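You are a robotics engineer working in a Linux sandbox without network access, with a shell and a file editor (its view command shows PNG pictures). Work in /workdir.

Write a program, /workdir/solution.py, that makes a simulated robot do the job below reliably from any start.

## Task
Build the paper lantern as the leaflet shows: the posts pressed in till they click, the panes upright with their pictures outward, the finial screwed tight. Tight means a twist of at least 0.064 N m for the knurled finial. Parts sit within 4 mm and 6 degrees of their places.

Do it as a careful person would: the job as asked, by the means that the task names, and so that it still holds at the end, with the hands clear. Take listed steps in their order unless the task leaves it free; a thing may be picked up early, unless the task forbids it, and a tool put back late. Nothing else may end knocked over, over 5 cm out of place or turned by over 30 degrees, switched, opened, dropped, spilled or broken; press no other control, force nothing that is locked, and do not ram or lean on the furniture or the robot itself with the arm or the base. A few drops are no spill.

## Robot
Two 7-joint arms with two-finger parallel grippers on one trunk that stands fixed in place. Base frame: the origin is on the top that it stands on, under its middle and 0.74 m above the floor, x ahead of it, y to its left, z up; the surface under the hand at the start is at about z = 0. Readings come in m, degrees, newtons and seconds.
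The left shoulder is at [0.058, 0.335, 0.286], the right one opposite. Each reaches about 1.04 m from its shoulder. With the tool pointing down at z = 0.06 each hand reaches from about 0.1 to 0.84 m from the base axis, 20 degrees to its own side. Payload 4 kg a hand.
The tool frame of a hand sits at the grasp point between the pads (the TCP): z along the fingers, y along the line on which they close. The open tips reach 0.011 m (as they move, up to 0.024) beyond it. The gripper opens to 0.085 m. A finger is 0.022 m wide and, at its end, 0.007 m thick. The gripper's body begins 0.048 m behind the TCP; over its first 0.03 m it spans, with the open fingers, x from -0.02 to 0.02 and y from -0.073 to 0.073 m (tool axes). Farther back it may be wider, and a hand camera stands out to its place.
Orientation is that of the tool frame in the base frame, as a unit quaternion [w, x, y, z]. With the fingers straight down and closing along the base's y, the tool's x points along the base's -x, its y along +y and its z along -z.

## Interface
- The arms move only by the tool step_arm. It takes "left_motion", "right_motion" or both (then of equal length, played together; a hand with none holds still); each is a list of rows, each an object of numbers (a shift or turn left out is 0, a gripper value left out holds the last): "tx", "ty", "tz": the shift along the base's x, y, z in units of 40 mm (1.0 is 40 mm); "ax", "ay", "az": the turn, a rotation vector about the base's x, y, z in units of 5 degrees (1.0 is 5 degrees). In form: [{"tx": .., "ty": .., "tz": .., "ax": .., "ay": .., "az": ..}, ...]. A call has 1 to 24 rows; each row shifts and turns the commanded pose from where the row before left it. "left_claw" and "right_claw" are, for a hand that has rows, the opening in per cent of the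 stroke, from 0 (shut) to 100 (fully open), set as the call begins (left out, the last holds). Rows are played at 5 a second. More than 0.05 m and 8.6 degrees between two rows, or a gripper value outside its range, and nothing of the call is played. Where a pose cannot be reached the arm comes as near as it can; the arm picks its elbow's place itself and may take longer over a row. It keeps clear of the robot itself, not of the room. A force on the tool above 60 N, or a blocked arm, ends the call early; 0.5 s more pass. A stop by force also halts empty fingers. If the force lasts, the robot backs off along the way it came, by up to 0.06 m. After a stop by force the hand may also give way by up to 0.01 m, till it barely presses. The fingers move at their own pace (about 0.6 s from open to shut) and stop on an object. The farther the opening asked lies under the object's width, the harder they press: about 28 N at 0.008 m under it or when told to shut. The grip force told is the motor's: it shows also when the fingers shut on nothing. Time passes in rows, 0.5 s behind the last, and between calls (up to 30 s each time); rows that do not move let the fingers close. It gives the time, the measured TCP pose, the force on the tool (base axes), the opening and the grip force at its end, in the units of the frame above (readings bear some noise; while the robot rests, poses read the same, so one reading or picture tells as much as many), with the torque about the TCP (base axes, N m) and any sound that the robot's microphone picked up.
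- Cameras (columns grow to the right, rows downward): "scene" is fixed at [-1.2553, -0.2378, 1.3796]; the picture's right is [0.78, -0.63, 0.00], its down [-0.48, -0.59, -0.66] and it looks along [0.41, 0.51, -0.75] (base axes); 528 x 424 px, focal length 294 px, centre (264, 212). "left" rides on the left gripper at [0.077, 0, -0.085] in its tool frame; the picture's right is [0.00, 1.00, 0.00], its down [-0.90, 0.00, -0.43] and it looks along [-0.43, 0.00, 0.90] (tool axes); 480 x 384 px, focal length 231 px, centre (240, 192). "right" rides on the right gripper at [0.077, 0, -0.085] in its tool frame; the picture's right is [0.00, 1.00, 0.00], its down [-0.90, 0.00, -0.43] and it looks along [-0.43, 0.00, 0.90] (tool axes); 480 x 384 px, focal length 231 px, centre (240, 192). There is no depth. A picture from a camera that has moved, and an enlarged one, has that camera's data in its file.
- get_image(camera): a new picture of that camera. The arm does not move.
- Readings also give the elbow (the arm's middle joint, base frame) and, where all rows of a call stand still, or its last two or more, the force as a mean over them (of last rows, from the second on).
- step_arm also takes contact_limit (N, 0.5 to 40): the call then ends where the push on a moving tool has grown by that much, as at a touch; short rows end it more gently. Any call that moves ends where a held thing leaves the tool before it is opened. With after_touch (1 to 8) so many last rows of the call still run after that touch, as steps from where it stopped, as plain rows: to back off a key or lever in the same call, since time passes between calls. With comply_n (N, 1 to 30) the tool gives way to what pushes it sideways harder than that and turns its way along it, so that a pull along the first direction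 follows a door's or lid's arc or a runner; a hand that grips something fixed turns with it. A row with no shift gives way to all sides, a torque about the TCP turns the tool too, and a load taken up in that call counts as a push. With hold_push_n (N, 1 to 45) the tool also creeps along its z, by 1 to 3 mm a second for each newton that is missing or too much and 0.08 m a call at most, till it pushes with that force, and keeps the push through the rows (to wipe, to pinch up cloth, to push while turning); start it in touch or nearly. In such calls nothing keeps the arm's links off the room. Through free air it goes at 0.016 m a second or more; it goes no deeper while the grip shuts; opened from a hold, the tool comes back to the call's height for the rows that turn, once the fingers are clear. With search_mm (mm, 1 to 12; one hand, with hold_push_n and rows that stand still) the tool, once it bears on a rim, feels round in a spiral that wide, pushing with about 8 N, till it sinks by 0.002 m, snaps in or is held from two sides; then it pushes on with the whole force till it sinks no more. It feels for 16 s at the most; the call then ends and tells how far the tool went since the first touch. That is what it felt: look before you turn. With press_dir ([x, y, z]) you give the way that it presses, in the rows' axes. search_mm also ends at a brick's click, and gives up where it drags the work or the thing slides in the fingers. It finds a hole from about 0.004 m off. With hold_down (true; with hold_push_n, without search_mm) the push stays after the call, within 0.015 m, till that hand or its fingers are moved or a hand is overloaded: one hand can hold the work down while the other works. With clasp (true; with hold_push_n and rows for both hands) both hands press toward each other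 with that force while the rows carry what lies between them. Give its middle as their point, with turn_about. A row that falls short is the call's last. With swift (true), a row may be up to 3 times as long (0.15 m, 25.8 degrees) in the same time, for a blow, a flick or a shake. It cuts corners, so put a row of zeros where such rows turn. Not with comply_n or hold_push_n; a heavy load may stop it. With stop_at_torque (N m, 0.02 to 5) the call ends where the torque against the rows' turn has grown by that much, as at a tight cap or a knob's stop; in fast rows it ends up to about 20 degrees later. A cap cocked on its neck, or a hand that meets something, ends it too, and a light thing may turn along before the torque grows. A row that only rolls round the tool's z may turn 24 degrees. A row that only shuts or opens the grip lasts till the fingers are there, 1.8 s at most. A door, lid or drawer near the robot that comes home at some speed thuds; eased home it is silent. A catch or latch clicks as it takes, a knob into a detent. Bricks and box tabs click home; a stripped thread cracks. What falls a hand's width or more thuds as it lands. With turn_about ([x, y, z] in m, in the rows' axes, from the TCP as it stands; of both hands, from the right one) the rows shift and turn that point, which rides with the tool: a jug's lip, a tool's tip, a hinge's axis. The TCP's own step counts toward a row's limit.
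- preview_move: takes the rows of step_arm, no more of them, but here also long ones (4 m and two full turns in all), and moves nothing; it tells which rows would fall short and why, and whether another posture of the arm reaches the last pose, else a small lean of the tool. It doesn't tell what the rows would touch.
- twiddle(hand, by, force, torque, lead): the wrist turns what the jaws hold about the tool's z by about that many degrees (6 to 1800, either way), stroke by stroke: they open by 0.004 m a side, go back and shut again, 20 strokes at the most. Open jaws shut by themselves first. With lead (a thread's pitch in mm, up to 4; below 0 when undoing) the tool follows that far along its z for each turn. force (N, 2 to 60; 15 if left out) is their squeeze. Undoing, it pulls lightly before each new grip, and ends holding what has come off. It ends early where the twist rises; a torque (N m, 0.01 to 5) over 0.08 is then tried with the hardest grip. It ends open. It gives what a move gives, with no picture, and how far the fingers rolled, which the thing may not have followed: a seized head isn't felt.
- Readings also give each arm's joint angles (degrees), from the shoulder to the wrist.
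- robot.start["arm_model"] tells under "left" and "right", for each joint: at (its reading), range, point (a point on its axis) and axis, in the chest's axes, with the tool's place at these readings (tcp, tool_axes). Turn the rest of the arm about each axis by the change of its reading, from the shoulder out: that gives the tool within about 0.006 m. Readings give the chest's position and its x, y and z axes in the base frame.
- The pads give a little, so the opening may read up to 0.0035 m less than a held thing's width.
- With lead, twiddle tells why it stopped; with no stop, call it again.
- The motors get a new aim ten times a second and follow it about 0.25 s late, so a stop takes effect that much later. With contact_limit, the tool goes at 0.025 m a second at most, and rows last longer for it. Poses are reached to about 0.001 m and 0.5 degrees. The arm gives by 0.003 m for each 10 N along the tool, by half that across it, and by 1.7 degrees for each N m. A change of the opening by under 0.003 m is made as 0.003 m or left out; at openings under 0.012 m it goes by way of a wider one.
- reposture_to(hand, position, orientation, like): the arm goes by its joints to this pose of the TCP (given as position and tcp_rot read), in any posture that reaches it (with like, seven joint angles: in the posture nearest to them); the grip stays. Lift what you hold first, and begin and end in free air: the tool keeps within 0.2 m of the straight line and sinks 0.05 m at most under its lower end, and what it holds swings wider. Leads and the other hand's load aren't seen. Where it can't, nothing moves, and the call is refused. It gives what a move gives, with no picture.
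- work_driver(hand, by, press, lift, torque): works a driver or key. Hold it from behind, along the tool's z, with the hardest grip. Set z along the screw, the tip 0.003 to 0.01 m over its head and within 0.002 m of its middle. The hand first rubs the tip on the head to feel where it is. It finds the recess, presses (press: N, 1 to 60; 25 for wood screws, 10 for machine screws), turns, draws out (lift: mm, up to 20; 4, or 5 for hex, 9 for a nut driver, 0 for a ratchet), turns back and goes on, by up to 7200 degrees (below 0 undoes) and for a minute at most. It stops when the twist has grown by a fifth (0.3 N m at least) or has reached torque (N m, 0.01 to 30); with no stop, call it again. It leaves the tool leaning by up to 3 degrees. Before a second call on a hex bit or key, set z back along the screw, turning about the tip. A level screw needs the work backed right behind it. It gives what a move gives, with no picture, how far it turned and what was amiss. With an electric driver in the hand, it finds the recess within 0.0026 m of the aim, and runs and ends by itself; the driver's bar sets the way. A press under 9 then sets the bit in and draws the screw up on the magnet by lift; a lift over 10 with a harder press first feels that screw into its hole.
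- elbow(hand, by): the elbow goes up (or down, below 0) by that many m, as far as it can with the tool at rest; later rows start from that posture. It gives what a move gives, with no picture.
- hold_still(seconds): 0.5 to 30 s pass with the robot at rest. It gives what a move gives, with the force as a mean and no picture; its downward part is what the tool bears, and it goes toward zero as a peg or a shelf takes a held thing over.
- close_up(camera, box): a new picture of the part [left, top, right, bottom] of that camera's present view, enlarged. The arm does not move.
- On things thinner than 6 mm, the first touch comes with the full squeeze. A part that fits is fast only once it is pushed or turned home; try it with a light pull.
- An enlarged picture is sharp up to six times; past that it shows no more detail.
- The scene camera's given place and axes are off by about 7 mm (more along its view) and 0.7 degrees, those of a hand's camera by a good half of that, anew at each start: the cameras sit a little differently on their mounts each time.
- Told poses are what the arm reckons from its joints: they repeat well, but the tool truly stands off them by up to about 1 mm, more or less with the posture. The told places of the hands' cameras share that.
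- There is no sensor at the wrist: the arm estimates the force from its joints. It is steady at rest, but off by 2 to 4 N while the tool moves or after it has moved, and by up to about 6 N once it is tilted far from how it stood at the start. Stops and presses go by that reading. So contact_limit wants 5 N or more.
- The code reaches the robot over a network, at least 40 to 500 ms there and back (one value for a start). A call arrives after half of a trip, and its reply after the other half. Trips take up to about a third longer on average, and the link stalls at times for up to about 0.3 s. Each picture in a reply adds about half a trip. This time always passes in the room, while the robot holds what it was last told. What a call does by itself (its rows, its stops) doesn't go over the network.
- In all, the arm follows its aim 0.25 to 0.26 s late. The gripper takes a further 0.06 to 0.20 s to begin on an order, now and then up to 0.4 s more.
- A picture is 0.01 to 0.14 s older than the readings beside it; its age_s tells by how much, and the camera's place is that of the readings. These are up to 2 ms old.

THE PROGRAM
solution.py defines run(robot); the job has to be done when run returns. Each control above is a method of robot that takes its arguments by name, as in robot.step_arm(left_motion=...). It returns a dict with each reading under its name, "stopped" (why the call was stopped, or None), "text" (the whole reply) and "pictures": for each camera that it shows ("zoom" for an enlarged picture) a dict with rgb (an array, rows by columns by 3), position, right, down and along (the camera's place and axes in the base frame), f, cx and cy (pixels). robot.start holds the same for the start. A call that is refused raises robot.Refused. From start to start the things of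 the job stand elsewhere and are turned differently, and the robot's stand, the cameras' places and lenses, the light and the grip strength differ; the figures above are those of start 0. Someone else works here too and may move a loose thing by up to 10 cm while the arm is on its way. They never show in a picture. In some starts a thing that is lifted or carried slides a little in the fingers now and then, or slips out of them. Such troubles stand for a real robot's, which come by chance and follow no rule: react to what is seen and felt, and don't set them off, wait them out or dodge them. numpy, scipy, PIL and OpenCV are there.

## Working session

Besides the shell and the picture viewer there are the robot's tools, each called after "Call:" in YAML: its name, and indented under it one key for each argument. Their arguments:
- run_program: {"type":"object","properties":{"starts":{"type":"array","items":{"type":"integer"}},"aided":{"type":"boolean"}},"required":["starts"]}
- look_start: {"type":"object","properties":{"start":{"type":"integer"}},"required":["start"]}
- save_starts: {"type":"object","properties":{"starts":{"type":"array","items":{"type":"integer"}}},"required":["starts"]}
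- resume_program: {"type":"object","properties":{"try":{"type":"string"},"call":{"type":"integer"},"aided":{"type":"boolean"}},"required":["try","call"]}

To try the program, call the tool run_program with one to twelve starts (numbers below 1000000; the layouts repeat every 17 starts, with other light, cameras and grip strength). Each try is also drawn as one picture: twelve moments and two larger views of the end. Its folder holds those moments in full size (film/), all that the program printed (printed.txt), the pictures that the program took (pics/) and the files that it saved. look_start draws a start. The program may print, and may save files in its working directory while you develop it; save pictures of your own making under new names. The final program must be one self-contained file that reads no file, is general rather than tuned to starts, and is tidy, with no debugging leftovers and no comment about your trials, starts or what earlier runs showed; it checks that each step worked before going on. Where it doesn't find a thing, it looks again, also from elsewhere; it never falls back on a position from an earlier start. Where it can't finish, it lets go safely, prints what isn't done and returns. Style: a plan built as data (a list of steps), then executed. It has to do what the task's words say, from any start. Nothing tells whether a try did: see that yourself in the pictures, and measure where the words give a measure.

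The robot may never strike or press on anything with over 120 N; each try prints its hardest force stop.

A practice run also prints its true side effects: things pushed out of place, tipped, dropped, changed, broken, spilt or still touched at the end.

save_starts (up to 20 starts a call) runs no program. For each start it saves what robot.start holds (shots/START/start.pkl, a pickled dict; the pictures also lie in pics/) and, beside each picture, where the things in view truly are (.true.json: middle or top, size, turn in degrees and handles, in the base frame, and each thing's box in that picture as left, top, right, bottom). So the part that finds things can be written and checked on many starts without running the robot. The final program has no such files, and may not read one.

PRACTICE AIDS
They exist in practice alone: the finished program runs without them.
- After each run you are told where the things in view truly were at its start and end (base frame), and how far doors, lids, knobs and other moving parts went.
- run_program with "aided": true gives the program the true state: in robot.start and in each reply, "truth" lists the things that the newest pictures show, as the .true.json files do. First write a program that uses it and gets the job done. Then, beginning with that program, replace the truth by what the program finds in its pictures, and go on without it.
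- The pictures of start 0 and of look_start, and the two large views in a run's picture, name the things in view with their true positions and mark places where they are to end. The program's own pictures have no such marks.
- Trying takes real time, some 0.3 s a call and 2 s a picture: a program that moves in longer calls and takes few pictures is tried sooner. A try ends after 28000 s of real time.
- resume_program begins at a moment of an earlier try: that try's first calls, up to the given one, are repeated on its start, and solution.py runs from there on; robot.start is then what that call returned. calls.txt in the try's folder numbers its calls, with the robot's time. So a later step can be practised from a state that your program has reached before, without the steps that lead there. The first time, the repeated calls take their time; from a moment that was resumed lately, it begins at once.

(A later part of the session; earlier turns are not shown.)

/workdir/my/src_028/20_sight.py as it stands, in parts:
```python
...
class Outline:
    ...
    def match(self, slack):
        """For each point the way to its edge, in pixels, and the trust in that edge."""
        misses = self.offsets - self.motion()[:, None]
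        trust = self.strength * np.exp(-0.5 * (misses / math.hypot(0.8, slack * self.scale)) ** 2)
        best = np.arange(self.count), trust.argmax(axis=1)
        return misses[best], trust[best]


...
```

View /workdir/my/a.png

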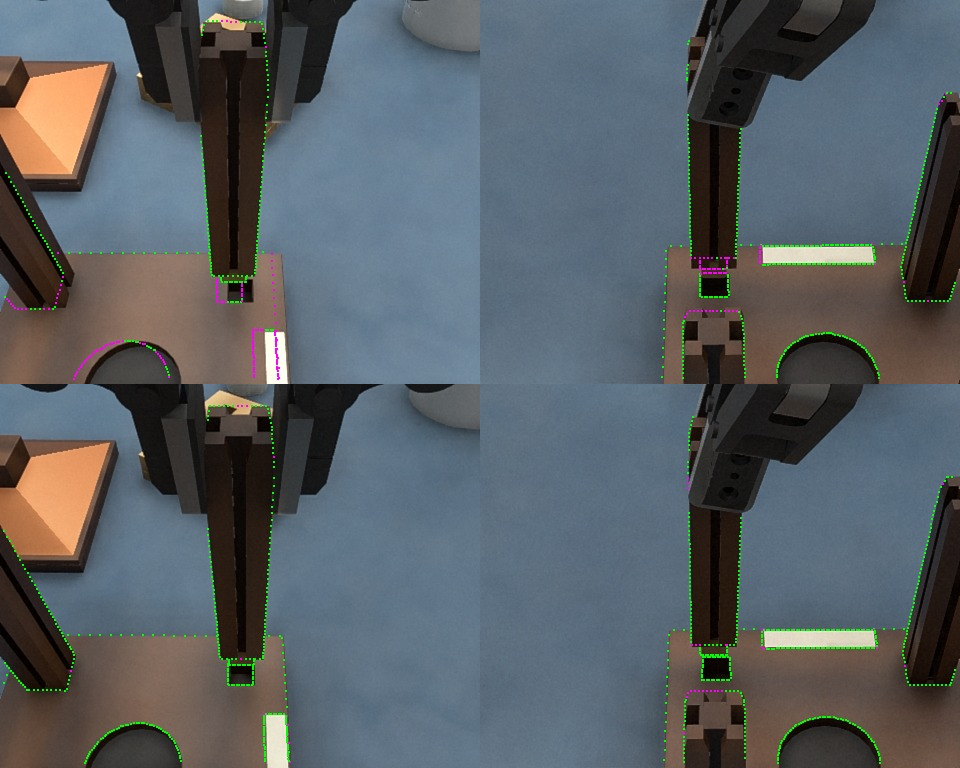

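```bash
cd /workdir; cat > o_jump.py <<'E'
import re,glob,sys,numpy as np
n=0
for f in sorted(glob.glob('runs/0[12]*_start*/log.txt')):
    if int(f[5:8])<int(sys.argv[1]): continue
    last=None
    for l in open(f):
        m=re.match(r'\s+fit\d+ t\d+ base [\d.]+ \(([-\d.]+) ([-\d.]+)',l)
        if m: last=np.array([float(m[1]),float(m[2])])
        m=re.match(r'\s+meas(\d+) t\d+ (.*?) ([\d.]+) \(.* base \(([-\d.]+) ([-\d.]+)',l)
        if m and last is not None:
            n+=1; b=np.array([float(m[4]),float(m[5])])
            if np.linalg.norm(b-last)>2.5 and m[2]!='finial': print(f[5:-8],m[1],m[2],m[3],(b-last).round(1))
print(n)
E
python3 o_jump.py 16; grep -l "does not find its socket\|sticks in the grooves\|rests on the rim\|does not go onto" runs/02*/log.txt; cat devtail.py
```

```text
024_start162 106 star pane 0.90 [-0.3 -3.1]
024_start162 107 star pane 0.79 [-1.2 -4.4]
024_start162 113 star pane 0.90 [-2.2 -1.4]
024_start162 114 star pane 0.90 [-2.7 -1.2]
026_start201 076 roof 0.90 [1.7 2.3]
028_start209 050 post 0.84 [4.2 0.6]
028_start209 052 post 0.85 [4.1 0.2]
028_start209 053 post 0.83 [4.1 0.3]
408
runs/023_start162/log.txt
runs/026_start195/log.txt
runs/028_start209/log.txt
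runs/028_start222/log.txt


# ================= development logging (not part of the final program)
import pickle as _pk, os as _os, time as _time, traceback as _tb
_LOG=open('log.txt','w'); _J=[None]; _N=[0]; _TR={}
def _p(*a): print(*a,file=_LOG,flush=True)
def _ps(T): return '(%.1f %.1f %.1f|y%.1f t%.1f)'%(*(T[:3,3]*1000),azimuth(T[:3,0]),angle_between(T[:3,2],UP))
def _t(): return 't%.0f'%_J[0].rig.reply['time'] if _J[0] else ''
class _Proxy:
    def __init__(s,r): s._r=r; s.start=r.start; s.Refused=r.Refused; s.n=0
    def __getattr__(s,k):
        f=getattr(s._r,k)
        def g(**a):
            s.n+=1
            r=f(**a)
            for t in r.get('truth') or []: _TR.setdefault(t['name'],{})[s.n]=_TR.get(t['name'],{}).get(s.n,[])+[t]
            if k=='preview_move':
                if 'fall short' in r['text']: _p('      #%d preview:'%s.n,r['text'].replace('\n',' ').replace(' (1 is at the shoulder)','').replace('hand would fall short','')[:110])
            elif k not in('get_image','close_up'):
                h='left' if 'left_motion' in a or a.get('hand')=='left' else 'right'
                extra=' | '.join(l for l in r['text'].split('\n') if not l.startswith(('left','right','chest','truth','time')))
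                opt={k_:(round(v,1) if isinstance(v,float) else v) for k_,v in a.items() if 'motion' not in k_ and k_!='press_dir'}
                _p('      #%d t%.1f %s %s n%d %s P%s F%s w%.1f/%.0f J%s %s'%(s.n,r['time'],k[:4],h[0],len(a.get(h+'_motion',[])),opt or '',np.round(np.array(r[h+'_position'])*1000,1).tolist(),r[h+'_wrist_force'],r[h+'_grip_width']*1000,r[h+'_grasp_force'],','.join('%.0f'%v for v in r[h+'_joint angles']),extra[:420]))
            return r
        return g
def _draw(view,things,others):
    im=view.rgb[...,::-1].astype(np.uint8).copy()
    for t in things:
        o=Outline(view,t,[u for u in dict.fromkeys([*things,*others]) if u is not t],3*MM)
        if o.count:
            for p,w in zip(o.pixels,o.match(.4*MM)[1]):
                x,y=np.rint(p).astype(int); im[y:y+2,x:x+2]=(0,255,0) if w>.2 else (255,0,255)
    return cv2.rotate(im,cv2.ROTATE_180)
def _plain(f): return None if f is None else f.world
_fit=fit
def fit(views,things,unknowns,others=(),reach=6*MM,slack=.8*MM):
    _N[0]+=1; t0=_time.process_time()
    _os.makedirs('fits',exist_ok=True)
    sup=_fit(views,things,unknowns,others,reach,slack)
    _p('   fit%03d %s'%(_N[0],_t()),' '.join('%s %.2f %s'%(t.name,sup[t],_ps(t.world) if i==0 else '') for i,t in enumerate(things)),'|',' '.join('%s%s'%(getattr(u.frame,'name',type(u.frame).__name__)[:5],(u.value*u.spread).round(1).tolist()) for u in unknowns if u.spread.max()>.45).replace(', ',',').replace('-0.0','0').replace('0.0','0'),'cpu%.1f'%(_time.process_time()-t0))
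    try: cv2.imwrite('fits/%03d.jpg'%_N[0],np.hstack([_draw(v,things,others) for v in views[:4]]),[1,92])
    except Exception as e: _p('draw failed',e)
    return sup
_ms=Job.measure
def _measure(self,hand,views):
    global fit
    keep=fit; rec=[]
    def quiet(*a,**k):
        r=_fit(*a,**k); rec.append('%.2f'%r[hand.held]); return r
    fit=quiet
    try: r=_ms(self,hand,views)
    finally: fit=keep
    _N[0]+=1; part=hand.held; marks=self.anchor()[1]; o,sp=difference(inverse(part.grasp.pose),part.pose)
    _p('   meas%03d %s'%(_N[0],_t()),part.name,'%.2f'%r,_ps(part.world),'/'.join(rec),'inhand',(o*1000).round(1).tolist(),sp.round(1).tolist(),'base',_ps(self.base.pose),'views',len(views))
    cv2.imwrite('fits/%03d.jpg'%_N[0],np.hstack([_draw(v,[part,*marks],self.known()) for v in views[:4]]),[1,92])
    return r
Job.measure=_measure
_td=Workplace.track_down
def _track(self,part,views,centre,radius,*a):
    global fit
    keep=fit; fit=_fit; t0=_time.process_time()
    try: r=_td(self,part,views,centre,radius,*a)
    finally: fit=keep
    _N[0]+=1; ok=part.pose is not None
    _p('   track%03d %s'%(_N[0],_t()),part.name,'%.2f'%r,ok and _ps(part.world),ok and (part.middle*1000).round(),'r%.2f views %d call %d cpu%.1f'%(radius,len(views),self.rig.robot.n,_time.process_time()-t0),'true',[(t['centre'],t.get('tilt')) for k,h in _TR.items() if part.name.split()[-1] in k and part.name.split()[0] in k and 'rack' not in k and h for t in h[max(h)] if t.get('tilt',0)>5])
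    cv2.imwrite('fits/%03d.jpg'%_N[0],np.hstack([_draw(v,[part]*ok,self.known()) for v in views[:4]]),[1,92])
    return r
Workplace.track_down=_track
def _noted(name):
    f=getattr(Job,name)
    def g(self,x,*a):
        _p('  >',name,getattr(x,'name',''),_t()); r=f(self,x,*a)
        if name=='read_picture': _p('   snow doubtful',x.doubtful,_ps(x.world))
        return r
    setattr(Job,name,g)
for _n in('drag_clear','hand_round','present','regroove','stand_aside','lay_aside','fish_out','put_away','read_picture'): _noted(_n)
_search=search
def search(views,thing,rest,centre,radius,others):
    r=_search(views,thing,rest,centre,radius,others); _p('   search',thing.name,_ps(r[0]),'%.2f'%r[1]); return r
_carry=carry_out
def carry_out(job,name,action,*a):
    _J[0]=job; _p('STEP',name,_t(),'call',job.rig.robot.n)
    st={}
    for i,t in enumerate([job.base,job.leaflet,job.post_rack,job.pane_rack,*job.parts]):
        st[i]=(t.pose,None if t.carrier is None else t.carrier.name)
    _pk.dump(dict(things=st,hands=[(h.lens.pose,h.table_tint,h.mount) for h in job.rig.hands],start={k:v for k,v in job.rig.robot.start.items() if k=='arm_model'},call=job.rig.robot.n),open('state_%02d.pkl'%([s[0] for s in _PLAN]+['letting go']).index(name),'wb'))
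    return _carry(job,name,action,*a)
_PLAN=list(PLAN)
_cg=Job.grasp_plans
def _choose(self,part,grasps,places):
    t0=_time.process_time()
    for r in _cg(self,part,grasps,places):
        g=r[1].pose
        _p('   grasp',part.name,r[0].name,'pick',_ps(part.world@g),'strain %.2f'%r[0].strain(part.world@g),'place',_ps(r[2]@g),'strain %.2f'%r[0].strain(r[2]@g),'cpu%.1f'%(_time.process_time()-t0)); yield r
Job.grasp_plans=_choose
_hi=Hand.home_in
def _home(self,goal,point,tol):
    m0=apply(goal,point)-apply(self.pose,point); _hi(self,goal,point,tol)
    _p('   home_in',(m0*1000).round(1),'->',((apply(goal,point)-apply(self.pose,point))*1000).round(1),'ang %.2f'%gap(goal,self.pose)[1])
Hand.home_in=_home
_ch=Terrain.chart
def _chart(self,views,things):
    _ch(self,views,things)
    im=np.dstack([self.bare*160,self.clutter*200+self.bare*90,np.minimum(self.height*800,255)]).astype(np.uint8)
    for t in things+_J[0].rig.stand: im[t.distance(self.grid+.012*UP)<0]=255
    cv2.imwrite('terrain.png',cv2.resize(im.transpose(1,0,2)[::-1,::-1],None,fx=2,fy=2,interpolation=0))
Terrain.chart=_chart
_ti=Trouble.__init__
def _tinit(self,*a): Exception.__init__(self,*a); _p('   TROUBLE',_t(),*a)
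Trouble.__init__=_tinit
_run=run
def run(robot):
    try: _run(_Proxy(robot))
    finally:
        _p('END',_t()); _pk.dump(_TR,open('truth.pkl','wb'))
```

```bash
cd /workdir; cat src/40_scene.py
```

```text
# ---------------------------------------------------------------- the workplace

GOOD_FIT, CLEAR_FIT = 0.5, 0.7
VIEW_SPREAD = (0.4, 0.4, 0.4, 0.04, 0.04, 0.04)
LIFTS = np.array([0.0, 0.04, 0.08, 0.13, 0.19, 0.26, 0.34])


class Terrain:
    """The bare table, and heights to keep above: over clutter on it and over all beyond it."""

    CELL, CLUTTER, BEYOND = 0.01, 0.065, 0.3
    middle, radius = WORK_CENTRE, math.inf

    def __init__(self):
        ticks = np.arange(-0.95, 0.95, self.CELL)
        self.grid = np.dstack(np.meshgrid(ticks, ticks, [0.0])) + WORK_CENTRE
        self.bare = np.zeros(self.grid.shape[:2], bool)
        self.clutter, self.beyond = self.bare.copy(), self.bare.copy()
        self.height = np.zeros(self.bare.shape)

    def spread(self, cells):
        """Each cell's distance from the nearest of some cells."""
        return cv2.distanceTransform(np.uint8(~cells), cv2.DIST_L2, 3).clip(0, 1e3) * self.CELL

    def chart(self, views, things):
        """Reads the bare table, its edge and the clutter on it from wide views."""
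        sights = [evidence([view], [view.depth_map(things)], "table", self.grid) for view in views]
        table, seen = np.max(sights, axis=0)
        self.bare = table > 0.5
        roomy = np.uint8(self.spread(~self.bare) > 0.02)
        _, labels, stats, _ = cv2.connectedComponentsWithStats(roomy)
        large = np.isin(labels, 1 + np.flatnonzero(stats[1:, cv2.CC_STAT_AREA] > 100))
        outline = cv2.convexHull(cv2.findNonZero(np.uint8(self.spread(large) <= 0.03)))
        self.beyond = cv2.fillConvexPoly(np.zeros(large.shape, np.uint8), outline, 1) == 0
        self.clutter = (seen > 0) & ~self.bare & ~self.beyond
        self.discount(things)

    def discount(self, things):
        """Takes known things out of the clutter, and with them whatever is too small to count."""
        for thing in things:
            self.clutter &= thing.distance(self.grid + 0.012 * UP) > 0.03
        self.clutter &= self.spread(self.spread(~self.clutter) > 0.03) < 0.05
        heaps = self.CLUTTER * np.clip(1.5 - self.spread(self.clutter) / 0.02, 0, 1)
        walls = np.minimum(6 * self.spread(~self.beyond), self.BEYOND)
        self.height = np.maximum(heaps, walls)

    def match(self, thing):
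        """The pose in which a large thing covers most clutter; None where it covers little."""
        count = math.ceil(thing.radius / self.CELL) + 3
        patch = np.dstack(np.meshgrid(*[np.arange(-count, count + 1) * self.CELL] * 2, [1 * MM]))
        best = 0.6, None
        for yaw in range(0, int(thing.period), 3):
            outside = thing.solids[0].distance(apply(turn(z=-yaw), patch))
            inner, ring = np.float32(outside < 0), np.float32((outside > 0) & (outside < 0.03))
            kernel = inner / inner.sum() - 0.3 * ring / ring.sum()
            score = cv2.filter2D(np.float32(self.clutter), -1, kernel)
            peak = np.unravel_index(score.argmax(), score.shape)
            if score[peak] > best[0]:
                best = score[peak], shift(*self.grid[peak]) @ turn(z=yaw)
        return best[1]

    def cells(self, points):
        index = np.rint((points - self.grid[0, 0]) / self.CELL).astype(int)
        index = index.clip(0, len(self.grid) - 1)
        return index[..., 1], index[..., 0]

    def distance(self, points):
        return points[:, 2] - self.height[self.cells(points)]

    def spare(self):
        """How far each cell is from anything but bare table."""
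        return self.spread(~self.bare | (self.height > 0))


class Workplace:
    """What is known of the things on the table, and the ways to look at and get about them."""

    def __init__(self, robot):
        self.rig = Rig(robot)
        self.base, self.leaflet = make_base(), make_leaflet()
        self.post_rack, self.pane_rack = make_post_rack(), make_pane_rack()
        self.posts = [make_post() for _ in SOCKETS]
        self.panes = {picture: Pane(picture, paint) for picture, paint in PANE_PAINTS.items()}
        self.tea_light, self.roof, self.finial = make_tea_light(), make_roof(), make_finial()
        self.parts = [*self.posts, self.tea_light, *self.panes.values(), self.roof, self.finial]
        self.terrain = Terrain()

    def known(self, *but):
        """The things whose places are known, but for some and what they carry."""
        things = [self.base, self.leaflet, self.post_rack, self.pane_rack, *self.parts]
        return [t for t in things if t.pose is not None and t not in but and t.carrier not in but]

    def load(self, carrier):
        return [part for part in self.parts if part.pose is not None and part.carrier is carrier]

    # ------------------------------------------------------------ getting about

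    def obstacles(self, hand):
        return self.known(hand) + self.rig.stand + self.rig.other(hand).body()

    def passable(self, hand, start, goals, opening):
        """Whether hand and load keep well off all things on the way through the goals."""
        things = self.known(hand) + [self.terrain]
        robot = self.rig.stand + self.rig.other(hand).body()
        ends = start, goals[-1]
        least_swing = min(0.14, *(hand.swing(pose) - MM for pose in ends))
        least_room = max(-4 * MM, min(0, *(clearance(p, opening, robot)[0] - MM for p in ends)))
        for pose in hand.course(start, goals):
            if (hand.swing(pose) < least_swing or clearance(pose, opening, things)[0] < 0.02
                    or clearance(pose, opening, robot)[0] < least_room):
                return False
            if hand.held:
                dots = apply(pose @ hand.held.pose, hand.held.solids[0].dots(0.012))
                if room(dots, things).min() < 0.02 or room(dots, robot).min() < 0.005:
                    return False
        return True

    def way_to(self, hand, goal, opening, onward=()):
        """Poses that lead up, across and down to a goal, as low and straight as is safe."""
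        start = hand.aim
        for via in hand.detours(start, goal):
            refusals = 0
            for z in min(start[2, 3], goal[2, 3]) + LIFTS:
                first, *across = [at_height(p, max(z, p[2, 3])) for p in [start, *via, goal]]
                up = [first] if z > start[2, 3] + MM else []
                down = [goal] if z > goal[2, 3] + MM else []
                way = up + across + down
                if refusals < 2 and self.passable(hand, first, across, max(hand.opening, opening)):
                    if hand.can_follow(way + list(onward)):
                        return way
                    refusals += 1
        return []

    def travel(self, hand, goal, opening=None, onward=()):
        """Moves to a goal, if there is a safe way to it and the arm could go onward from there."""
        way = self.way_to(hand, goal, opening or 0.0, onward)
        if not way and hand.twisted:
            self.park(hand)
            way = self.way_to(hand, goal, opening or 0.0, onward)
        if way:
            hand.move(*way, opening=opening)
        return bool(way)

    def must_travel(self, hand, goal):
        if not self.travel(hand, goal):
            self.park(self.rig.other(hand))
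            self.park(hand)
            if not self.travel(hand, goal):
                raise Trouble(f"there is no free way for the {hand.name} hand")

    def rise(self, hand, height, step=0.015):
        """Lifts a hand straight up, or slantwise where the arm cannot go straight up."""
        slants = [(0, 0), *itertools.product((10, 25, 50), range(0, 360, 45))]
        ways = [apply(turn(z=heading), [math.tan(math.radians(slant)), 0, 1])
                for slant, heading in slants]
        goals = [moved(hand.aim, height * way) for way in ways]
        hand.move(next((goal for goal in goals if hand.can_follow([goal])), goals[0]), step=step)

    def perch(self, hand, forward, sideways, lean=2.0):
        """A pose high over the table, with the camera looking toward the other arm."""
        return shift(forward, hand.side * sideways, 0.42) @ pointing_down(-90 * hand.side, lean)

    def park(self, hand):
        """Takes a hand out of the way, and its arm into an easy posture."""
        lantern = 0.0 if self.base.pose is None else hand.side * self.base.pose[1, 3]
        goal = self.perch(hand, 0.37, max(0.57, lantern + 0.47))
        if gap(hand.pose, goal)[0] > 0.02:
            way = self.way_to(hand, goal, 0.0)
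            if way:
                hand.move(*way)
            else:
                self.rise(hand, max(0.36 - hand.aim[2, 3], 0.0), 0.04)
                hand.untwist(goal)
        if hand.twisted:
            hand.untwist(goal)

    # ------------------------------------------------------------ looking

    def vantages(self, hand, points, distances, leans, ignored=()):
        """Poses from which a free hand sees the points, as (worth, heading, pose)."""
        target = (points.min(0) + points.max(0)) / 2
        obstacles = self.obstacles(hand)
        found = []
        for heading, distance, lean in itertools.product(range(0, 360, 20), distances, leans):
            pose = hand.viewpoint(target, distance, heading, lean)
            strain = hand.strain(pose)
            if strain < 0.85 and clearance(pose, STROKE, obstacles + [self.terrain])[0] > 0.025:
                eye = apply(pose, hand.camera[:3, 3])
                entries = [t.entry(eye, points - eye) for t in obstacles if t not in ignored]
                seen = np.mean(np.min(entries, axis=0) > 0.98)
                found.append((seen - 0.3 * strain - 0.6 * distance / distances[0], heading, pose))
        return found

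    def tour(self, hand, things, distances, leans, earlier=(), along=np.zeros(3)):
        """Views of some things, one for each distance, from new headings or along a line."""
        points = np.vstack([thing.extent for thing in things])
        self.park(self.rig.other(hand))
        views, headings = [], [azimuth(view.camera[:3, 2]) for view in earlier]
        for distance in distances:
            def worth(vantage):
                apart = min([abs(wrap(vantage[1] - h)) for h in headings] + [100])
                facing = abs((vantage[2] @ hand.camera)[:3, 2] @ along)
                return vantage[0] + apart / 100 + 2 * facing - gap(hand.pose, vantage[2])[1] / 700

            ranges = distance * np.array([1, 1.35, 1.8])
            vantages = self.vantages(hand, points, ranges, leans, things)
            for _, heading, pose in sorted(vantages, key=worth, reverse=True)[:4]:
                if self.travel(hand, pose, STROKE):
                    views.append(hand.look(points, 1.2 + 0.03 / np.ptp(points, axis=0).max()))
                    headings.append(heading)
                    break
        return views

    def free_hands(self):
        return [hand for hand in self.rig.hands if not hand.held]

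    def hands_by_distance(self, point):
        return sorted(self.rig.hands, key=lambda hand: np.linalg.norm(hand.pose[:3, 3] - point))

    def nearest_hand(self, point):
        """The free hand that works most easily over a point."""
        def unease(hand):
            return abs(np.linalg.norm((point - hand.shoulder)[:2]) - 0.36)
        return min(self.free_hands(), key=unease)

    def survey(self, forward=0.3):
        """Wide views of the whole work area from the free hands."""
        views = []
        for hand in sorted(self.rig.hands, key=lambda hand: -hand.side * hand.pose[1, 3]):
            self.park(hand)
        for hand in self.free_hands():
            for sideways, lean in ((0.52, 2.0), (0.12, 12.0)):
                if self.travel(hand, self.perch(hand, forward, sideways, lean), STROKE):
                    views.append(hand.look())
            self.park(hand)
        return views

    def spot(self, thing, views, centre, radius, rests, ruled_out=()):
        """Puts a thing where its colours are best seen; tells whether they are seen at all."""
        others = self.known(thing) + list(ruled_out)
        pose, score = max((search(views, thing, rest, centre, radius, others) for rest in rests),
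                          key=lambda found: found[1])
        if score > 0.08:
            thing.pose, thing.carrier, thing.askew = pose, None, False
        return score > 0.08

    def looseness(self, thing):
        """How far a thing at rest may be from where it is thought to be."""
        if thing.carrier is self.pane_rack:
            return 1.2, 1.5, 0.3, 0.3, 1.2, 1
        if thing.carrier is self.post_rack:
            return 1.5, 1.5, 0.3, 0.5, 0.5, 2.5
        if thing.holder:
            return 4, 1, 4, 2, 4, 2
        if thing.askew:
            return 2.5, 2.5, 2.5, 3, 3, 3
        yaw = 0 if thing.round and thing.upright else min(12.0, 0.25 / thing.radius)
        return 4.5, 4.5, 0.3, 0, 0, yaw

    def refine(self, thing, views, spread, reach):
        """Fits a thing to the views; gives the share of its outline that is really there."""
        unknowns = [Unknown(thing, spread, shift(*apply(thing.pose, thing.centre)))]
        unknowns += [Unknown(view, VIEW_SPREAD) for view in views[1:]]
        return fit(views, [thing], unknowns, self.known(thing) + self.load(thing), reach)[thing]

    def open_ground(self, points):
        """Which points lie on the table, and not under the leaflet."""
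        on_table = ~self.terrain.beyond[self.terrain.cells(points)]
        return on_table & (self.leaflet.distance(points + MM * UP) > 0)

    def track_down(self, part, views, centre, radius, ruled_out=()):
        """Gives a part the pose, in any attitude, that suits the views best; tells how well."""
        others = self.known(part) + list(ruled_out)
        stray = Stray(views, part, centre, radius, others, self.open_ground)

        def trial():
            support = self.refine(part, views, self.looseness(part), 14 * MM)
            score = stray.score(part.pose)
            return support + score, support * (score > 0.08)

        poses = stray.poses(8)
        if not poses:
            return 0.0
        part.carrier, part.askew = None, True
        best_outcome([part, *views], poses, trial)
        return best_outcome([part, *views], slid(part.pose), trial)[1]

    def settle(self, part, views):
        """Gives a part the pose, at rest on the table, that suits best; tells how well."""
        centre = part.middle
        poses = [part.pose for rest in part.rests if self.spot(part, views, centre, 0.03, [rest])]
        if not poses:
            return 0.0
        return best_outcome([part, *views], poses,
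                            lambda: self.refine(part, views, self.looseness(part), 14 * MM))

    def inspect(self, thing):
        """Looks closely where a thing seems to be; gives the views if it is there."""
        centre, distance = thing.middle, 0.19 + 1.2 * thing.radius
        hand = self.nearest_hand(centre)
        views = self.tour(hand, [thing, *self.load(thing)], (distance,) * 2, (-12, 5))
        if not views:
            return []
        if thing not in self.parts:
            support = self.refine(thing, views, self.looseness(thing), 14 * MM)
        else:
            support = 0.0 if thing.passing else self.settle(thing, views)
            if support < CLEAR_FIT:
                resting = support, thing.pose, False
                views += self.tour(hand, [thing], (distance,), (-25, -12), views)
                support = self.track_down(thing, views, centre, thing.radius + 0.04)
                fallen = support - 0.05, thing.pose, True
                support, thing.pose, thing.askew = max(resting, fallen, key=lambda found: found[0])
        if support <= GOOD_FIT:
            return []
        self.terrain.discount([thing])
        if isinstance(thing, Pane):
            thing.doubtful = True
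            self.read_picture(thing, views)
        return views

    def sightings(self, last):
        """Views to search in, with the range: first around the last known place, then all over."""
        def around(point, views):
            area = fixed("area", [block(150, 150, (0, 40))], shift(*point[:2]))
            return views + self.tour(self.nearest_hand(point), [area], (0.4, 0.4), (0, 12), views)

        views = []
        for _ in range(2) if last is not None else ():
            views = around(last, views)
            yield views, last, 0.22
        yield self.survey(), WORK_CENTRE, WORK_RADIUS
        likeliest = 0.0 if last is None else last[1]
        for aside in sorted((-0.45, -0.15, 0.15, 0.45), key=lambda y: abs(y - likeliest)):
            point = WORK_CENTRE + [0, aside, 0]
            yield around(point, []), point, 0.26

    def locate(self, thing):
        """Finds a thing that is not where it was thought to be; gives close views of it."""
        believed = thing.pose
        last = thing.last_seen if believed is None else thing.middle
        for views, centre, radius in self.sightings(last):
            ruled_out = []

            def sighted():
                if thing in self.parts and radius < WORK_RADIUS:
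                    return self.track_down(thing, views, centre, radius, ruled_out) > 0.4
                return self.spot(thing, views, centre, radius, thing.rests, ruled_out)

            while len(ruled_out) < 2 and views and sighted():
                close = self.inspect(thing)
                if close:
                    return close
                ruled_out.append(fixed("mistake", thing.solids, thing.pose))
            thing.pose = believed
        raise Trouble(f"the {thing.name} is nowhere to be seen")

    def take_stock(self):
        """Finds all things roughly, in wide views."""
        views = self.survey()
        self.terrain.chart(views, [])
        self.leaflet.pose = self.terrain.match(self.leaflet)
        if self.leaflet.pose is None:
            raise Trouble("the leaflet is not to be seen")
        fit(views, [self.leaflet], [Unknown(self.leaflet, (6, 12, 0, 0, 0, 2))], (), 0.03, 4 * MM)

        def sighted(thing, attitudes=1):
            return self.spot(thing, views, WORK_CENTRE, WORK_RADIUS, thing.rests[:attitudes])

        sighted(self.base)
        sighted(self.roof)
        for parts, rack, slots in reversed(self.racks()):
            if sighted(rack):
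                for part, slot in zip(parts, slots):
                    part.pose, part.carrier = slot, rack
        sighted(self.tea_light)
        sighted(self.finial, attitudes=2)
        self.terrain.chart(views, self.known())

    def free_spots(self, part):
        """Points on the bare table, well away from all things: a few in easy reach of each arm."""
        spare = self.terrain.spare()
        points, spare = self.terrain.grid[spare > 0.035], spare[spare > 0.035]
        for thing in self.known(part) + self.rig.stand:
            margin = 0.03 if thing is self.base else 0.0
            spare = np.minimum(spare, thing.distance(points + 0.012 * UP) - margin)
        spots = []
        for hand in self.rig.hands:
            ahead, aside, _ = (points - hand.shoulder).T
            price = (((np.hypot(ahead, aside) - 0.4) / 0.15) ** 2 + np.arctan2(aside, ahead) ** 4
                     + np.linalg.norm(points - self.base.middle, axis=1) / 0.4
                     - np.minimum(spare, 0.09) / 0.03)
            price[spare < 0.035] = math.inf
            for _ in range(4):
                for spot in spots:
                    price[np.linalg.norm(points - spot, axis=1) < 0.07] = math.inf
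                if price.min(initial=math.inf) < 2:
                    spots.append(points[price.argmin()])
        return spots

    def racks(self):
        return [(self.posts, self.post_rack, POST_SLOTS),
                (list(self.panes.values()), self.pane_rack, PANE_SLOTS)]

    def base_in(self, view, rough):
        """The base's pose as one view alone shows it; None where it shows it badly."""
        base, others = self.base, self.known(self.base)
        base.pose, _ = search([view], base, np.eye(4), rough[:3, 3], 0.03, others)
        fit([view], [base], [Unknown(base, (5, 5, 5, 0, 0, 3))], others, 16 * MM)
        mark = base.marks[0].dots(4 * MM) * [1, 0.8, 1]
        mark[:, 0] = 0.5 * (mark[:, 0] + mark[:, 0].mean())
        poses = [base.pose @ turn(z=angle) for angle in SQUARE]
        whiteness = [coverage(view, apply(pose, mark), "white", ())[0] for pose in poses]
        base.pose = poses[int(np.argmax(whiteness))]
        support = fit([view], [base], [Unknown(base, (2, 2, 2, 0.3, 0.3, 1))], others)[base]
        found, base.pose = base.pose, rough
        return found if max(whiteness) > 0.3 and support > 0.6 else None

    def calibrate(self, name):
        """Learns how a hand's camera sits on its mount, from views of the base all round."""
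        hand, base = next(hand for hand in self.rig.hands if hand.name == name), self.base
        hand.lens.pose = np.eye(4)
        if base.pose is None:
            self.locate(base)
        views = self.tour(hand, [base], (0.24, 0.34, 0.24, 0.3), (0, 12))
        found = [(view, self.base_in(view, base.pose)) for view in views]
        found = [(view, pose) for view, pose in found if pose is not None]
        if len(found) < 3 or not self.reconcile(hand, *zip(*found)):
            hand.lens.pose = np.eye(4)
            self.locate(base)
            raise Trouble("the views of the base do not agree")

    def reconcile(self, hand, views, poses):
        """Fits the base and the camera's seat to all views at once; tells whether they agree."""
        base, lens = self.base, hand.lens
        terms = [np.hstack([np.eye(3, 2), -view.camera[:3, :3]]) for view in views]
        terms = np.vstack(terms + [0.1 * np.eye(5)[2:]])
        places = np.concatenate([pose[:3, 3] for pose in poses] + [np.zeros(3)])
        solution = np.linalg.lstsq(terms, places, rcond=None)[0]
        base.pose = shift(*solution[:2]) @ turn(z=azimuth(poses[0][:3, 0]))
        lens.pose = shift(*solution[2:])
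        wobbles = [Unknown(view, VIEW_SPREAD, roam=4) for view in views]
        unknowns = [Unknown(base, (3, 3, 0, 0, 0, 1), roam=0),
                    Unknown(lens, (2, 2, 3, 0.5, 0.5, 0.5), roam=0), *wobbles]
        support = fit(views, [base], unknowns, self.known(base), 8 * MM, 1.2 * MM)[base]
        return support > 0.65 and all(gap(w.frame.pose, w.start)[0] < 2 * MM for w in wobbles)

    def read_rack(self, parts, rack, slots):
        """Finds which of the parts stands in which slot of their rack, and which way round."""
        views = (rack.pose is not None and self.inspect(rack)) or self.locate(rack)
        flat = rack is self.pane_rack
        dummies = [fixed("slot", parts[0].solids, rack.pose @ slot) for slot in slots]
        if flat:
            hand = self.nearest_hand(rack.middle)
            views += self.tour(hand, dummies, (0.36,), (-25, -10), along=rack.pose[:3, 0])
        free = list(dummies)
        lost = [part for part in parts if part.pose is None]
        for part in self.load(rack) + lost:
            shares = [face_shares(dummy, part.paint, views, dummies) for dummy in free]
            shares = [np.average(share, weights=np.abs(weight) + 1e-6) for share, weight in shares]
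            if max(shares, default=0.0) > 0.2:
                slot = free.pop(int(np.argmax(shares)))
                part.pose, part.carrier = inverse(rack.pose) @ slot.pose, rack
            elif part.carrier is rack:
                part.forget()
        standing = self.load(rack)
        spread = (0.6, 1.5, 0.3, 0.3, 3, 0.7) if flat else (0.7, 0.7, 0.3, 0.7, 0.7, 2)
        unknowns = [Unknown(part, spread) for part in standing]
        support = fit(views, standing, unknowns, self.known(), 8 * MM)
        for pane in standing if flat else ():
            self.read_picture(pane, views)
            pane.doubtful = False
        for part in standing:
            if part in lost and part.last_seen is not None and support[part] < GOOD_FIT:
                part.pose = part.carrier = None

    def strip(self, pane, pose, height, paint, views):
        """The share of a paint in a level strip on the picture side of a pane at some pose."""
        grid = itertools.product([-1.2], range(-28, 29, 7), range(height - 3, height + 4, 3))
        points = apply(pose, np.array(list(grid)) * MM)
        facing = [view for view in views if unit(pane.middle - view.eye) @ pose[:3, 0] > 0.3]
        sights = [coverage(view, points, paint, self.known(pane)) for view in facing]
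        return np.mean([share for share, visible in sights if visible > 0.5] or [0.0])

    def read_picture(self, pane, views):
        """Turns a pane's pose so that its picture and the snow under it are where they show."""
        def snow(pose):
            white, coloured = (self.strip(pane, pose, 7, p, views) for p in ("paper", pane.paint))
            return white - coloured

        figure, weight = face_shares(pane, None, views, self.known())
        plain_back = (1 - np.minimum(figure / 0.14, 2)) @ weight / (np.abs(weight).sum() + 0.05)
        snows = np.array([snow(pane.world @ symmetry) for symmetry in pane.symmetries])
        scores = snows + [plain_back * flip[0, 0] + 0.1 * flip[2, 2] for flip in pane.symmetries]
        scores[0] += 0.25
        pane.pose = pane.pose @ pane.symmetries[np.argmax(scores)]
        pane.doubtful = pane.doubtful and snows[np.argmax(scores)] < 0.3

    def shows_top(self, pane, views):
        """Whether a pane's colour is seen to end at its top, from either side."""
        def ends(pose):
            under, over = (self.strip(pane, pose, z, pane.paint, views) for z in (96, 111))
            return under - over > 0.3

        return ends(pane.world) or ends(pane.world @ turn(z=180))
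```

```bash
cd /workdir; cat src/00_head.py | sed -n 1,151p; cat src/30_hand.py
```

```text
"""Builds the paper lantern: posts, tea light, panes, roof and finial.

The hand cameras find every part by its colour and outline and measure it again in the
fingers. The job is a list of steps; each step is checked before the next one begins.
Lengths are in metres, angles in degrees, poses are 4 x 4 matrices in the base frame.
"""
import collections
import contextlib
import dataclasses
import functools
import heapq
import itertools
import math

import cv2
import numpy as np
from scipy.ndimage import gaussian_filter, map_coordinates
from scipy.spatial import ConvexHull
from scipy.spatial.transform import Rotation
from scipy.special import expit

MM = 0.001
UP = np.array([0.0, 0.0, 1.0])
WORK_CENTRE, WORK_RADIUS = np.array([0.3, 0.0, 0.0]), 0.58
STROKE = 0.085
STILL = {"tx": 0.0}


class Trouble(Exception):
    """An action did not turn out as it should."""


class NoGrasp(Trouble):
    """No hand can take a part from where it is to where it should go."""


# ---------------------------------------------------------------- poses

def shift(x=0.0, y=0.0, z=0.0):
    pose = np.eye(4)
    pose[:3, 3] = x, y, z
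    return pose


def turn(x=0.0, y=0.0, z=0.0):
    """A turn by a rotation vector in degrees."""
    pose = np.eye(4)
    pose[:3, :3] = cv2.Rodrigues(np.radians([x, y, z]))[0]
    return pose


def inverse(pose):
    back = np.eye(4)
    back[:3, :3] = pose[:3, :3].T
    back[:3, 3] = -pose[:3, :3].T @ pose[:3, 3]
    return back


def apply(pose, points):
    return np.asarray(points, float) @ pose[:3, :3].T + pose[:3, 3]


def unit(vector):
    return vector / np.maximum(np.linalg.norm(vector, axis=-1, keepdims=True), 1e-12)


def wrap(angle, period=360.0):
    return (angle + period / 2) % period - period / 2


def azimuth(vector):
    return math.degrees(math.atan2(vector[1], vector[0]))


def angle_between(a, b):
    return math.degrees(math.acos(np.clip(unit(a) @ unit(b), -1.0, 1.0)))


def difference(start, end):
    """The shift and the turn (base axes) that lead from one pose to another."""
    spin = Rotation.from_matrix(end[:3, :3] @ start[:3, :3].T).as_rotvec(degrees=True)
    return end[:3, 3] - start[:3, 3], spin


def moved(pose, offset=(0, 0, 0), spin=(0, 0, 0)):
    """The pose shifted along, and turned in place about, the base axes."""
    result = turn(*spin) @ pose
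    result[:3, 3] = pose[:3, 3] + offset
    return result


def raised(pose, height):
    return moved(pose, height * UP)


def at_height(pose, z):
    return raised(pose, z - pose[2, 3])


def gap(a, b):
    """Distance and angle between two poses."""
    offset, spin = difference(a, b)
    return np.linalg.norm(offset), np.linalg.norm(spin)


def pointing_down(heading, lean=0.0):
    """Tool axes with the camera looking toward heading; lean turns its view downward."""
    return turn(z=heading) @ turn(y=180.0 + lean)


def plumb(pose):
    """A tool pose turned in place to point straight down."""
    return shift(*pose[:3, 3]) @ pointing_down(azimuth(pose[:3, 1]) - 90)


class Frame:
    """A pose that may ride on another frame."""

    def __init__(self, pose=None, carrier=None):
        self.pose, self.carrier = pose, carrier

    @property
    def world(self):
        return self.pose if self.carrier is None else self.carrier.world @ self.pose

    def attach(self, carrier):
        """Changes the carrier and stays in place."""
        self.pose = self.world if carrier is None else inverse(carrier.world) @ self.world
        self.carrier = carrier


def best_outcome(frames, starts, trial):
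    """Runs a trial from several poses of the first frame; keeps and gives the best outcome."""
    def put(poses):
        for frame, pose in zip(frames, poses):
            frame.pose = pose

    before, outcomes = [frame.pose for frame in frames[1:]], []
    for start in starts:
        put([start, *before])
        outcomes.append((trial(), [frame.pose for frame in frames]))
    outcome, poses = max(outcomes, key=lambda pair: pair[0])
    put(poses)
    return outcome


def slid(pose):
    """A pose, and those a little up and down its own axis."""
    return [pose @ shift(z=slide * MM) for slide in (0, -12, 12)]


# ---------------------------------------------------------------- arms

class Hand(Frame):
    """One arm with its gripper and camera; its frame is the tool's."""

    def __init__(self, rig, name):
        super().__init__()
        self.rig, self.name = rig, name
        self.side = 1.0 if name == "left" else -1.0
        start = rig.reply
        model = start["arm_model"][name]
        chest = shift(*start["chest position"])
        chest[:3, :3] = np.transpose(start["chest axes"])
        foot, self.shoulder, _, elbow, _, wrist, _ = apply(chest, model["point"])
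        self.upper_arm = np.linalg.norm(elbow - self.shoulder)
        self.forearm = np.linalg.norm(wrist - elbow)
        self.length = np.linalg.norm(apply(chest, model["tcp"]) - wrist)
        self.swivel_sense = np.sign(model["axis"][0][2])
        self.roll_sense = np.sign(np.dot(model["axis"][6], model["tool_axes"][2]))
        self.column = fixed("column", [stack([(0, 48), (335, 48)], sides=16)], shift(*foot[:2]))
        self.parked = fixed("arm", [limb(self.shoulder, self.shoulder + 0.4 * UP, 0.05)])
        self.read_pose()
        self.resync()
        self.mount = inverse(self.pose) @ told_camera(start["pictures"][name])
        self.lens = Frame(np.eye(4))
        self.table_tint = self.held = None

    def reading(self, key):
        return self.rig.reply[f"{self.name}_{key}"]

    def read_pose(self):
        w, x, y, z = self.reading("tcp_rot")
        self.pose = shift(*self.reading("position"))
        self.pose[:3, :3] = Rotation.from_quat([x, y, z, w]).as_matrix()

    @property
    def opening(self):
        return float(np.clip(self.reading("grip_width"), 0.0, STROKE))

    @property
    def camera(self):
        """The camera's pose in the tool frame, as calibrated."""
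        return self.mount @ self.lens.pose

    def posture(self, pose):
        """Reach, wrist bend, last joint's angle and elbow for a tool pose, elbow up."""
        wrist = apply(pose, [0, 0, -self.length])
        reach = np.linalg.norm(wrist - self.shoulder)
        line = unit(wrist - self.shoulder)
        along = (self.upper_arm ** 2 - self.forearm ** 2 + reach ** 2) / (2 * reach)
        out = math.sqrt(max(self.upper_arm ** 2 - along ** 2, 1e-4))
        elbow = self.shoulder + along * line + out * unit(UP - line[2] * line)
        forearm = unit(wrist - elbow) @ pose[:3, :3]
        roll = -self.roll_sense * azimuth(forearm)
        return reach, angle_between(forearm, UP), roll, elbow

    def strain(self, pose):
        """0 for a comfortable tool pose; over 1 where the joints do not allow it."""
        reach, bend, roll, _ = self.posture(pose)
        return max(0.0, (0.32 - reach) / 0.064, (reach - 0.64) / 0.078, (bend - 90) / 24,
                   (35 - bend) / 23, (abs(roll) - 115) / 55, (0.24 - self.swing(pose)) / 0.1)

    def swing(self, pose):
        """The wrist's distance from the shoulder's upright axis; less where it is behind it."""
        ahead, aside = (apply(pose, [0, 0, -self.length]) - self.shoulder)[:2]
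        return math.hypot(max(ahead, 0.0), aside)

    @property
    def twisted(self):
        """Whether the arm has wound itself far out of its upright plane."""
        joints = self.reading("joint angles")
        return abs(joints[2]) > 60 or abs(joints[4]) > 100

    def untwist(self, goal):
        """Goes by the joints to a pose high in the air, with the arm in its upright plane."""
        _, bend, roll, elbow = self.posture(goal)
        wrist = apply(goal, [0, 0, -self.length])
        upper_arm = elbow - self.shoulder
        like = [self.swivel_sense * azimuth(wrist - self.shoulder), angle_between(upper_arm, UP),
                0.0, angle_between(upper_arm, wrist - elbow), 0.0, bend, roll]
        x, y, z, w = Rotation.from_matrix(goal[:3, :3]).as_quat().tolist()
        self.rig.call("reposture_to", hand=self.name, position=goal[:3, 3].tolist(),
                      orientation=[w, x, y, z], like=[float(angle) for angle in like])
        self.resync()

    def body(self):
        """The arm and the gripper where they are now."""
        elbow = np.array(self.reading("elbow"))
        wrist, flange = apply(self.pose, [[0, 0, -self.length], [0, 0, -0.2]])
        arm = [limb(self.shoulder, elbow, 0.05), limb(elbow, wrist, 0.048),
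               limb(wrist, flange, 0.046)]
        return [fixed("arm", arm), fixed("gripper", gripper(self.opening), self.pose)]

    def resync(self):
        """Takes the measured pose as the commanded one, after the robot has changed that."""
        self.aim, self.samples = self.pose, 0

    def settle(self):
        """Refines the idea of the commanded pose from a reading in free air."""
        offset, spin = difference(self.aim, self.pose)
        if np.linalg.norm(offset) > 2.2 * MM or np.linalg.norm(spin) > 1.0:
            self.samples = 0
        self.samples += 1
        gain = max(1.0 / self.samples, 0.2)
        self.aim = moved(self.aim, gain * offset, gain * spin)

    def route(self, goals):
        """Poses along straight legs, each turning the way that the last joint allows."""
        start, roll, poses = self.aim, self.reading("joint angles")[6], []
        for goal in goals:
            offset, _ = difference(start, goal)
            yaw = wrap(azimuth(goal[:3, 1]) - azimuth(start[:3, 1]))
            _, rest = difference(start, moved(goal, spin=(0, 0, -yaw)))
            ways = []
            for swing in (yaw, yaw - math.copysign(360.0, yaw)):
                count = math.ceil(max(np.linalg.norm(offset) / 0.3, 1e-3,
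                                      (abs(swing) + np.linalg.norm(rest)) / 45.0))
                leg = [moved(moved(start, offset * k / count, rest * k / count),
                             spin=(0, 0, swing * k / count)) for k in range(1, count + 1)]
                rolls = np.unwrap([roll] + [self.posture(p)[2] for p in [start] + leg], period=360)
                ways.append((max(abs(rolls[-1]), 178.0), abs(swing), rolls[-1], leg))
            _, _, roll, leg = min(ways, key=lambda way: way[:2])
            poses += leg
            start = goal
        return poses

    def course(self, start, goals):
        """Closely spaced poses on the route from a start through the goals."""
        poses, dense = self.route([start] + goals)[len(self.route([start])) - 1:], [start]
        for a, b in zip(poses, poses[1:]):
            offset, spin = difference(a, b)
            count = math.ceil(max(np.linalg.norm(offset) / 0.03, np.linalg.norm(spin) / 15, 1))
            dense += [moved(a, offset * k / count, spin * k / count) for k in range(1, count + 1)]
        return dense

    def detours(self, start, goal):
        """Lists of poses to go by: none, farther out from the shoulder, or pointing down."""
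        poses = self.course(start, [goal])
        halfway = poses[len(poses) // 2]
        outward = unit((halfway[:3, 3] - self.shoulder) * [1, 1, 0] + [0.03, 0, 0])
        near, far = moved(halfway, 0.1 * outward), moved(halfway, 0.2 * outward)
        if max(start[2, 2], goal[2, 2]) < -0.95:
            return [[], [near], [far]]
        first, last = plumb(start), plumb(goal)
        return [[], [near], [first, last], [first, plumb(near), last], [far]]

    def easiest_way(self, start, goal):
        """The poses to a goal by the first detour that does not strain the arm."""
        def strain(way):
            return max(0.95, *map(self.strain, self.course(start, way)))

        return min((via + [goal] for via in self.detours(start, goal)), key=strain)

    def rows(self, poses, step=None):
        """Rows that lead from the commanded pose through the poses."""
        rows = []
        for start, end in zip([self.aim] + poses, poses):
            offset, spin = difference(start, end)
            count = 1
            if step:
                count = math.ceil(max(np.linalg.norm(offset) / step, 1e-3,
                                      np.linalg.norm(spin) / min(8.4, 600 * step)))
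            values = [*(offset / 0.04 / count), *(spin / 5.0 / count)]
            rows += [dict(zip(("tx", "ty", "tz", "ax", "ay", "az"), map(float, values)))] * count
        return rows

    def can_follow(self, goals):
        """Asks the robot whether the arm gets through the poses from where it is."""
        try:
            rows = self.rows(self.route(goals))
            text = self.rig.robot.preview_move(**{f"{self.name}_motion": rows})["text"]
        except self.rig.robot.Refused:
            return False
        return "fall short" not in text

    def play(self, rows, opening=None, **options):
        """Plays rows, in as many calls as they need, until one is stopped."""
        if opening is not None:
            options[f"{self.name}_claw"] = float(np.clip(100.0 * opening / STROKE, 0.0, 100.0))
        for first in range(0, len(rows), 24):
            options[f"{self.name}_motion"] = rows[first:first + 24]
            reply = self.rig.call("step_arm", **options)
            if reply["stopped"]:
                self.resync()
                break
        if self.held and not self.holds(self.held.grasp):
            self.resync()
            raise Trouble(f"the {self.held.name} has left the fingers")
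        return reply

    def holds(self, grasp):
        least = max(grasp.width - grasp.play, 1 * MM)
        return least < self.opening < grasp.width + 3 * MM and self.reading("grasp_force") > 2.5

    def move(self, *goals, step=0.048, opening=None):
        """Moves through free air."""
        for way in (goals, goals[-1:]):
            stopped = self.play(self.rows(self.route(way), step) + [STILL], opening)["stopped"]
            distance, angle = gap(goals[-1], self.pose)
            if not stopped and distance < 5 * MM and angle < 3:
                self.aim = goals[-1]
                self.settle()
                return
            self.resync()
            self.rig.bumps += bool(stopped)
            if stopped or distance > 0.03 or angle > 10:
                break
        raise Trouble(f"the {self.name} hand did not arrive: {stopped or 'out of reach'}")

    def home_in(self, goal, point, tolerance):
        """Corrects the tool's place until a point of the tool frame is where the goal puts it."""
        for _ in range(4):
            miss = apply(goal, point) - apply(self.pose, point)
            if np.linalg.norm(miss * [1, 1, 0.5]) < tolerance:
                break
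            self.play(self.rows([moved(self.aim, 0.8 * miss)]) + [STILL])
        self.aim, self.samples = goal, 0

    def feel(self, *goals, step=3 * MM, force=6.0):
        """Moves slowly until the last goal or a touch; tells whether it touched."""
        touched = bool(self.play(self.rows(list(goals), step), contact_limit=force)["stopped"])
        if not touched:
            self.aim = goals[-1]
        return touched

    def press(self, force, rows=(STILL,) * 4, **options):
        """Pushes straight down with a force, in newtons, for as long as the rows last."""
        self.play(list(rows), hold_push_n=force, press_dir=[0.0, 0.0, -1.0], **options)
        self.resync()

    def set_opening(self, opening):
        self.play([STILL] * 4, opening)

    def look(self, points=None, margin=1.15):
        """A picture: the whole one, or the enlarged part that holds the points."""
        box = None if points is None else self.frame_box(points, margin)
        if box is None:
            picture = self.rig.robot.get_image(camera=self.name)["pictures"][self.name]
        else:
            picture = self.rig.robot.close_up(camera=self.name, box=box)["pictures"]["zoom"]
        self.pose = told_camera(picture) @ inverse(self.mount)
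        view = View(picture, self.lens, self.rig.body(), self.table_tint)
        self.table_tint = view.table_tint
        return view

    def frame_box(self, points, margin):
        """The part of the picture that holds the points; None where that is all of it."""
        whole = self.rig.robot.start["pictures"][self.name]
        size = np.array(whole["rgb"].shape[1::-1], float)
        local = apply(inverse(self.pose @ self.camera), points)
        flat = local[:, :2] / np.maximum(local[:, 2:], 0.02)
        pixels = flat * whole["f"] + [whole["cx"], whole["cy"]]
        low, high = np.clip(pixels.min(0), 0, size), np.clip(pixels.max(0), 0, size)
        width = 10 * math.ceil(max(margin * ((high - low) / size).max(), 1 / 6) * size[0] / 10)
        if width >= size[0]:
            return None
        extent = size * width / size[0]
        corner = np.round(np.clip((low + high - extent) / 2, 0, size - extent))
        return [round(v) for v in (*corner, *(corner + extent))]

    def viewpoint(self, target, distance, heading, lean):
        """The tool pose from which the camera sees the target in its middle."""
        axes = pointing_down(heading, lean)
        return shift(*(target - apply(axes @ self.camera, [0, 0, distance]))) @ axes


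class Rig:
    """The robot with its latest readings."""

    def __init__(self, robot):
        self.robot, self.reply = robot, robot.start
        self.hands = [Hand(self, "left"), Hand(self, "right")]
        self.stand = [make_mast()] + [hand.column for hand in self.hands]
        self.clicks = self.bumps = 0

    def call(self, tool, **arguments):
        try:
            self.reply = getattr(self.robot, tool)(**arguments)
        except self.robot.Refused as refusal:
            raise Trouble(f"{tool} was refused: {refusal}") from refusal
        for hand in self.hands:
            hand.read_pose()
        heard = " ".join(line for line in self.reply["text"].splitlines() if "heard" in line)
        self.clicks += "snap" in heard or "click" in heard
        return self.reply

    def other(self, hand):
        return self.hands[hand is self.hands[0]]

    def body(self):
        return self.stand + [thing for hand in self.hands for thing in hand.body()]
```

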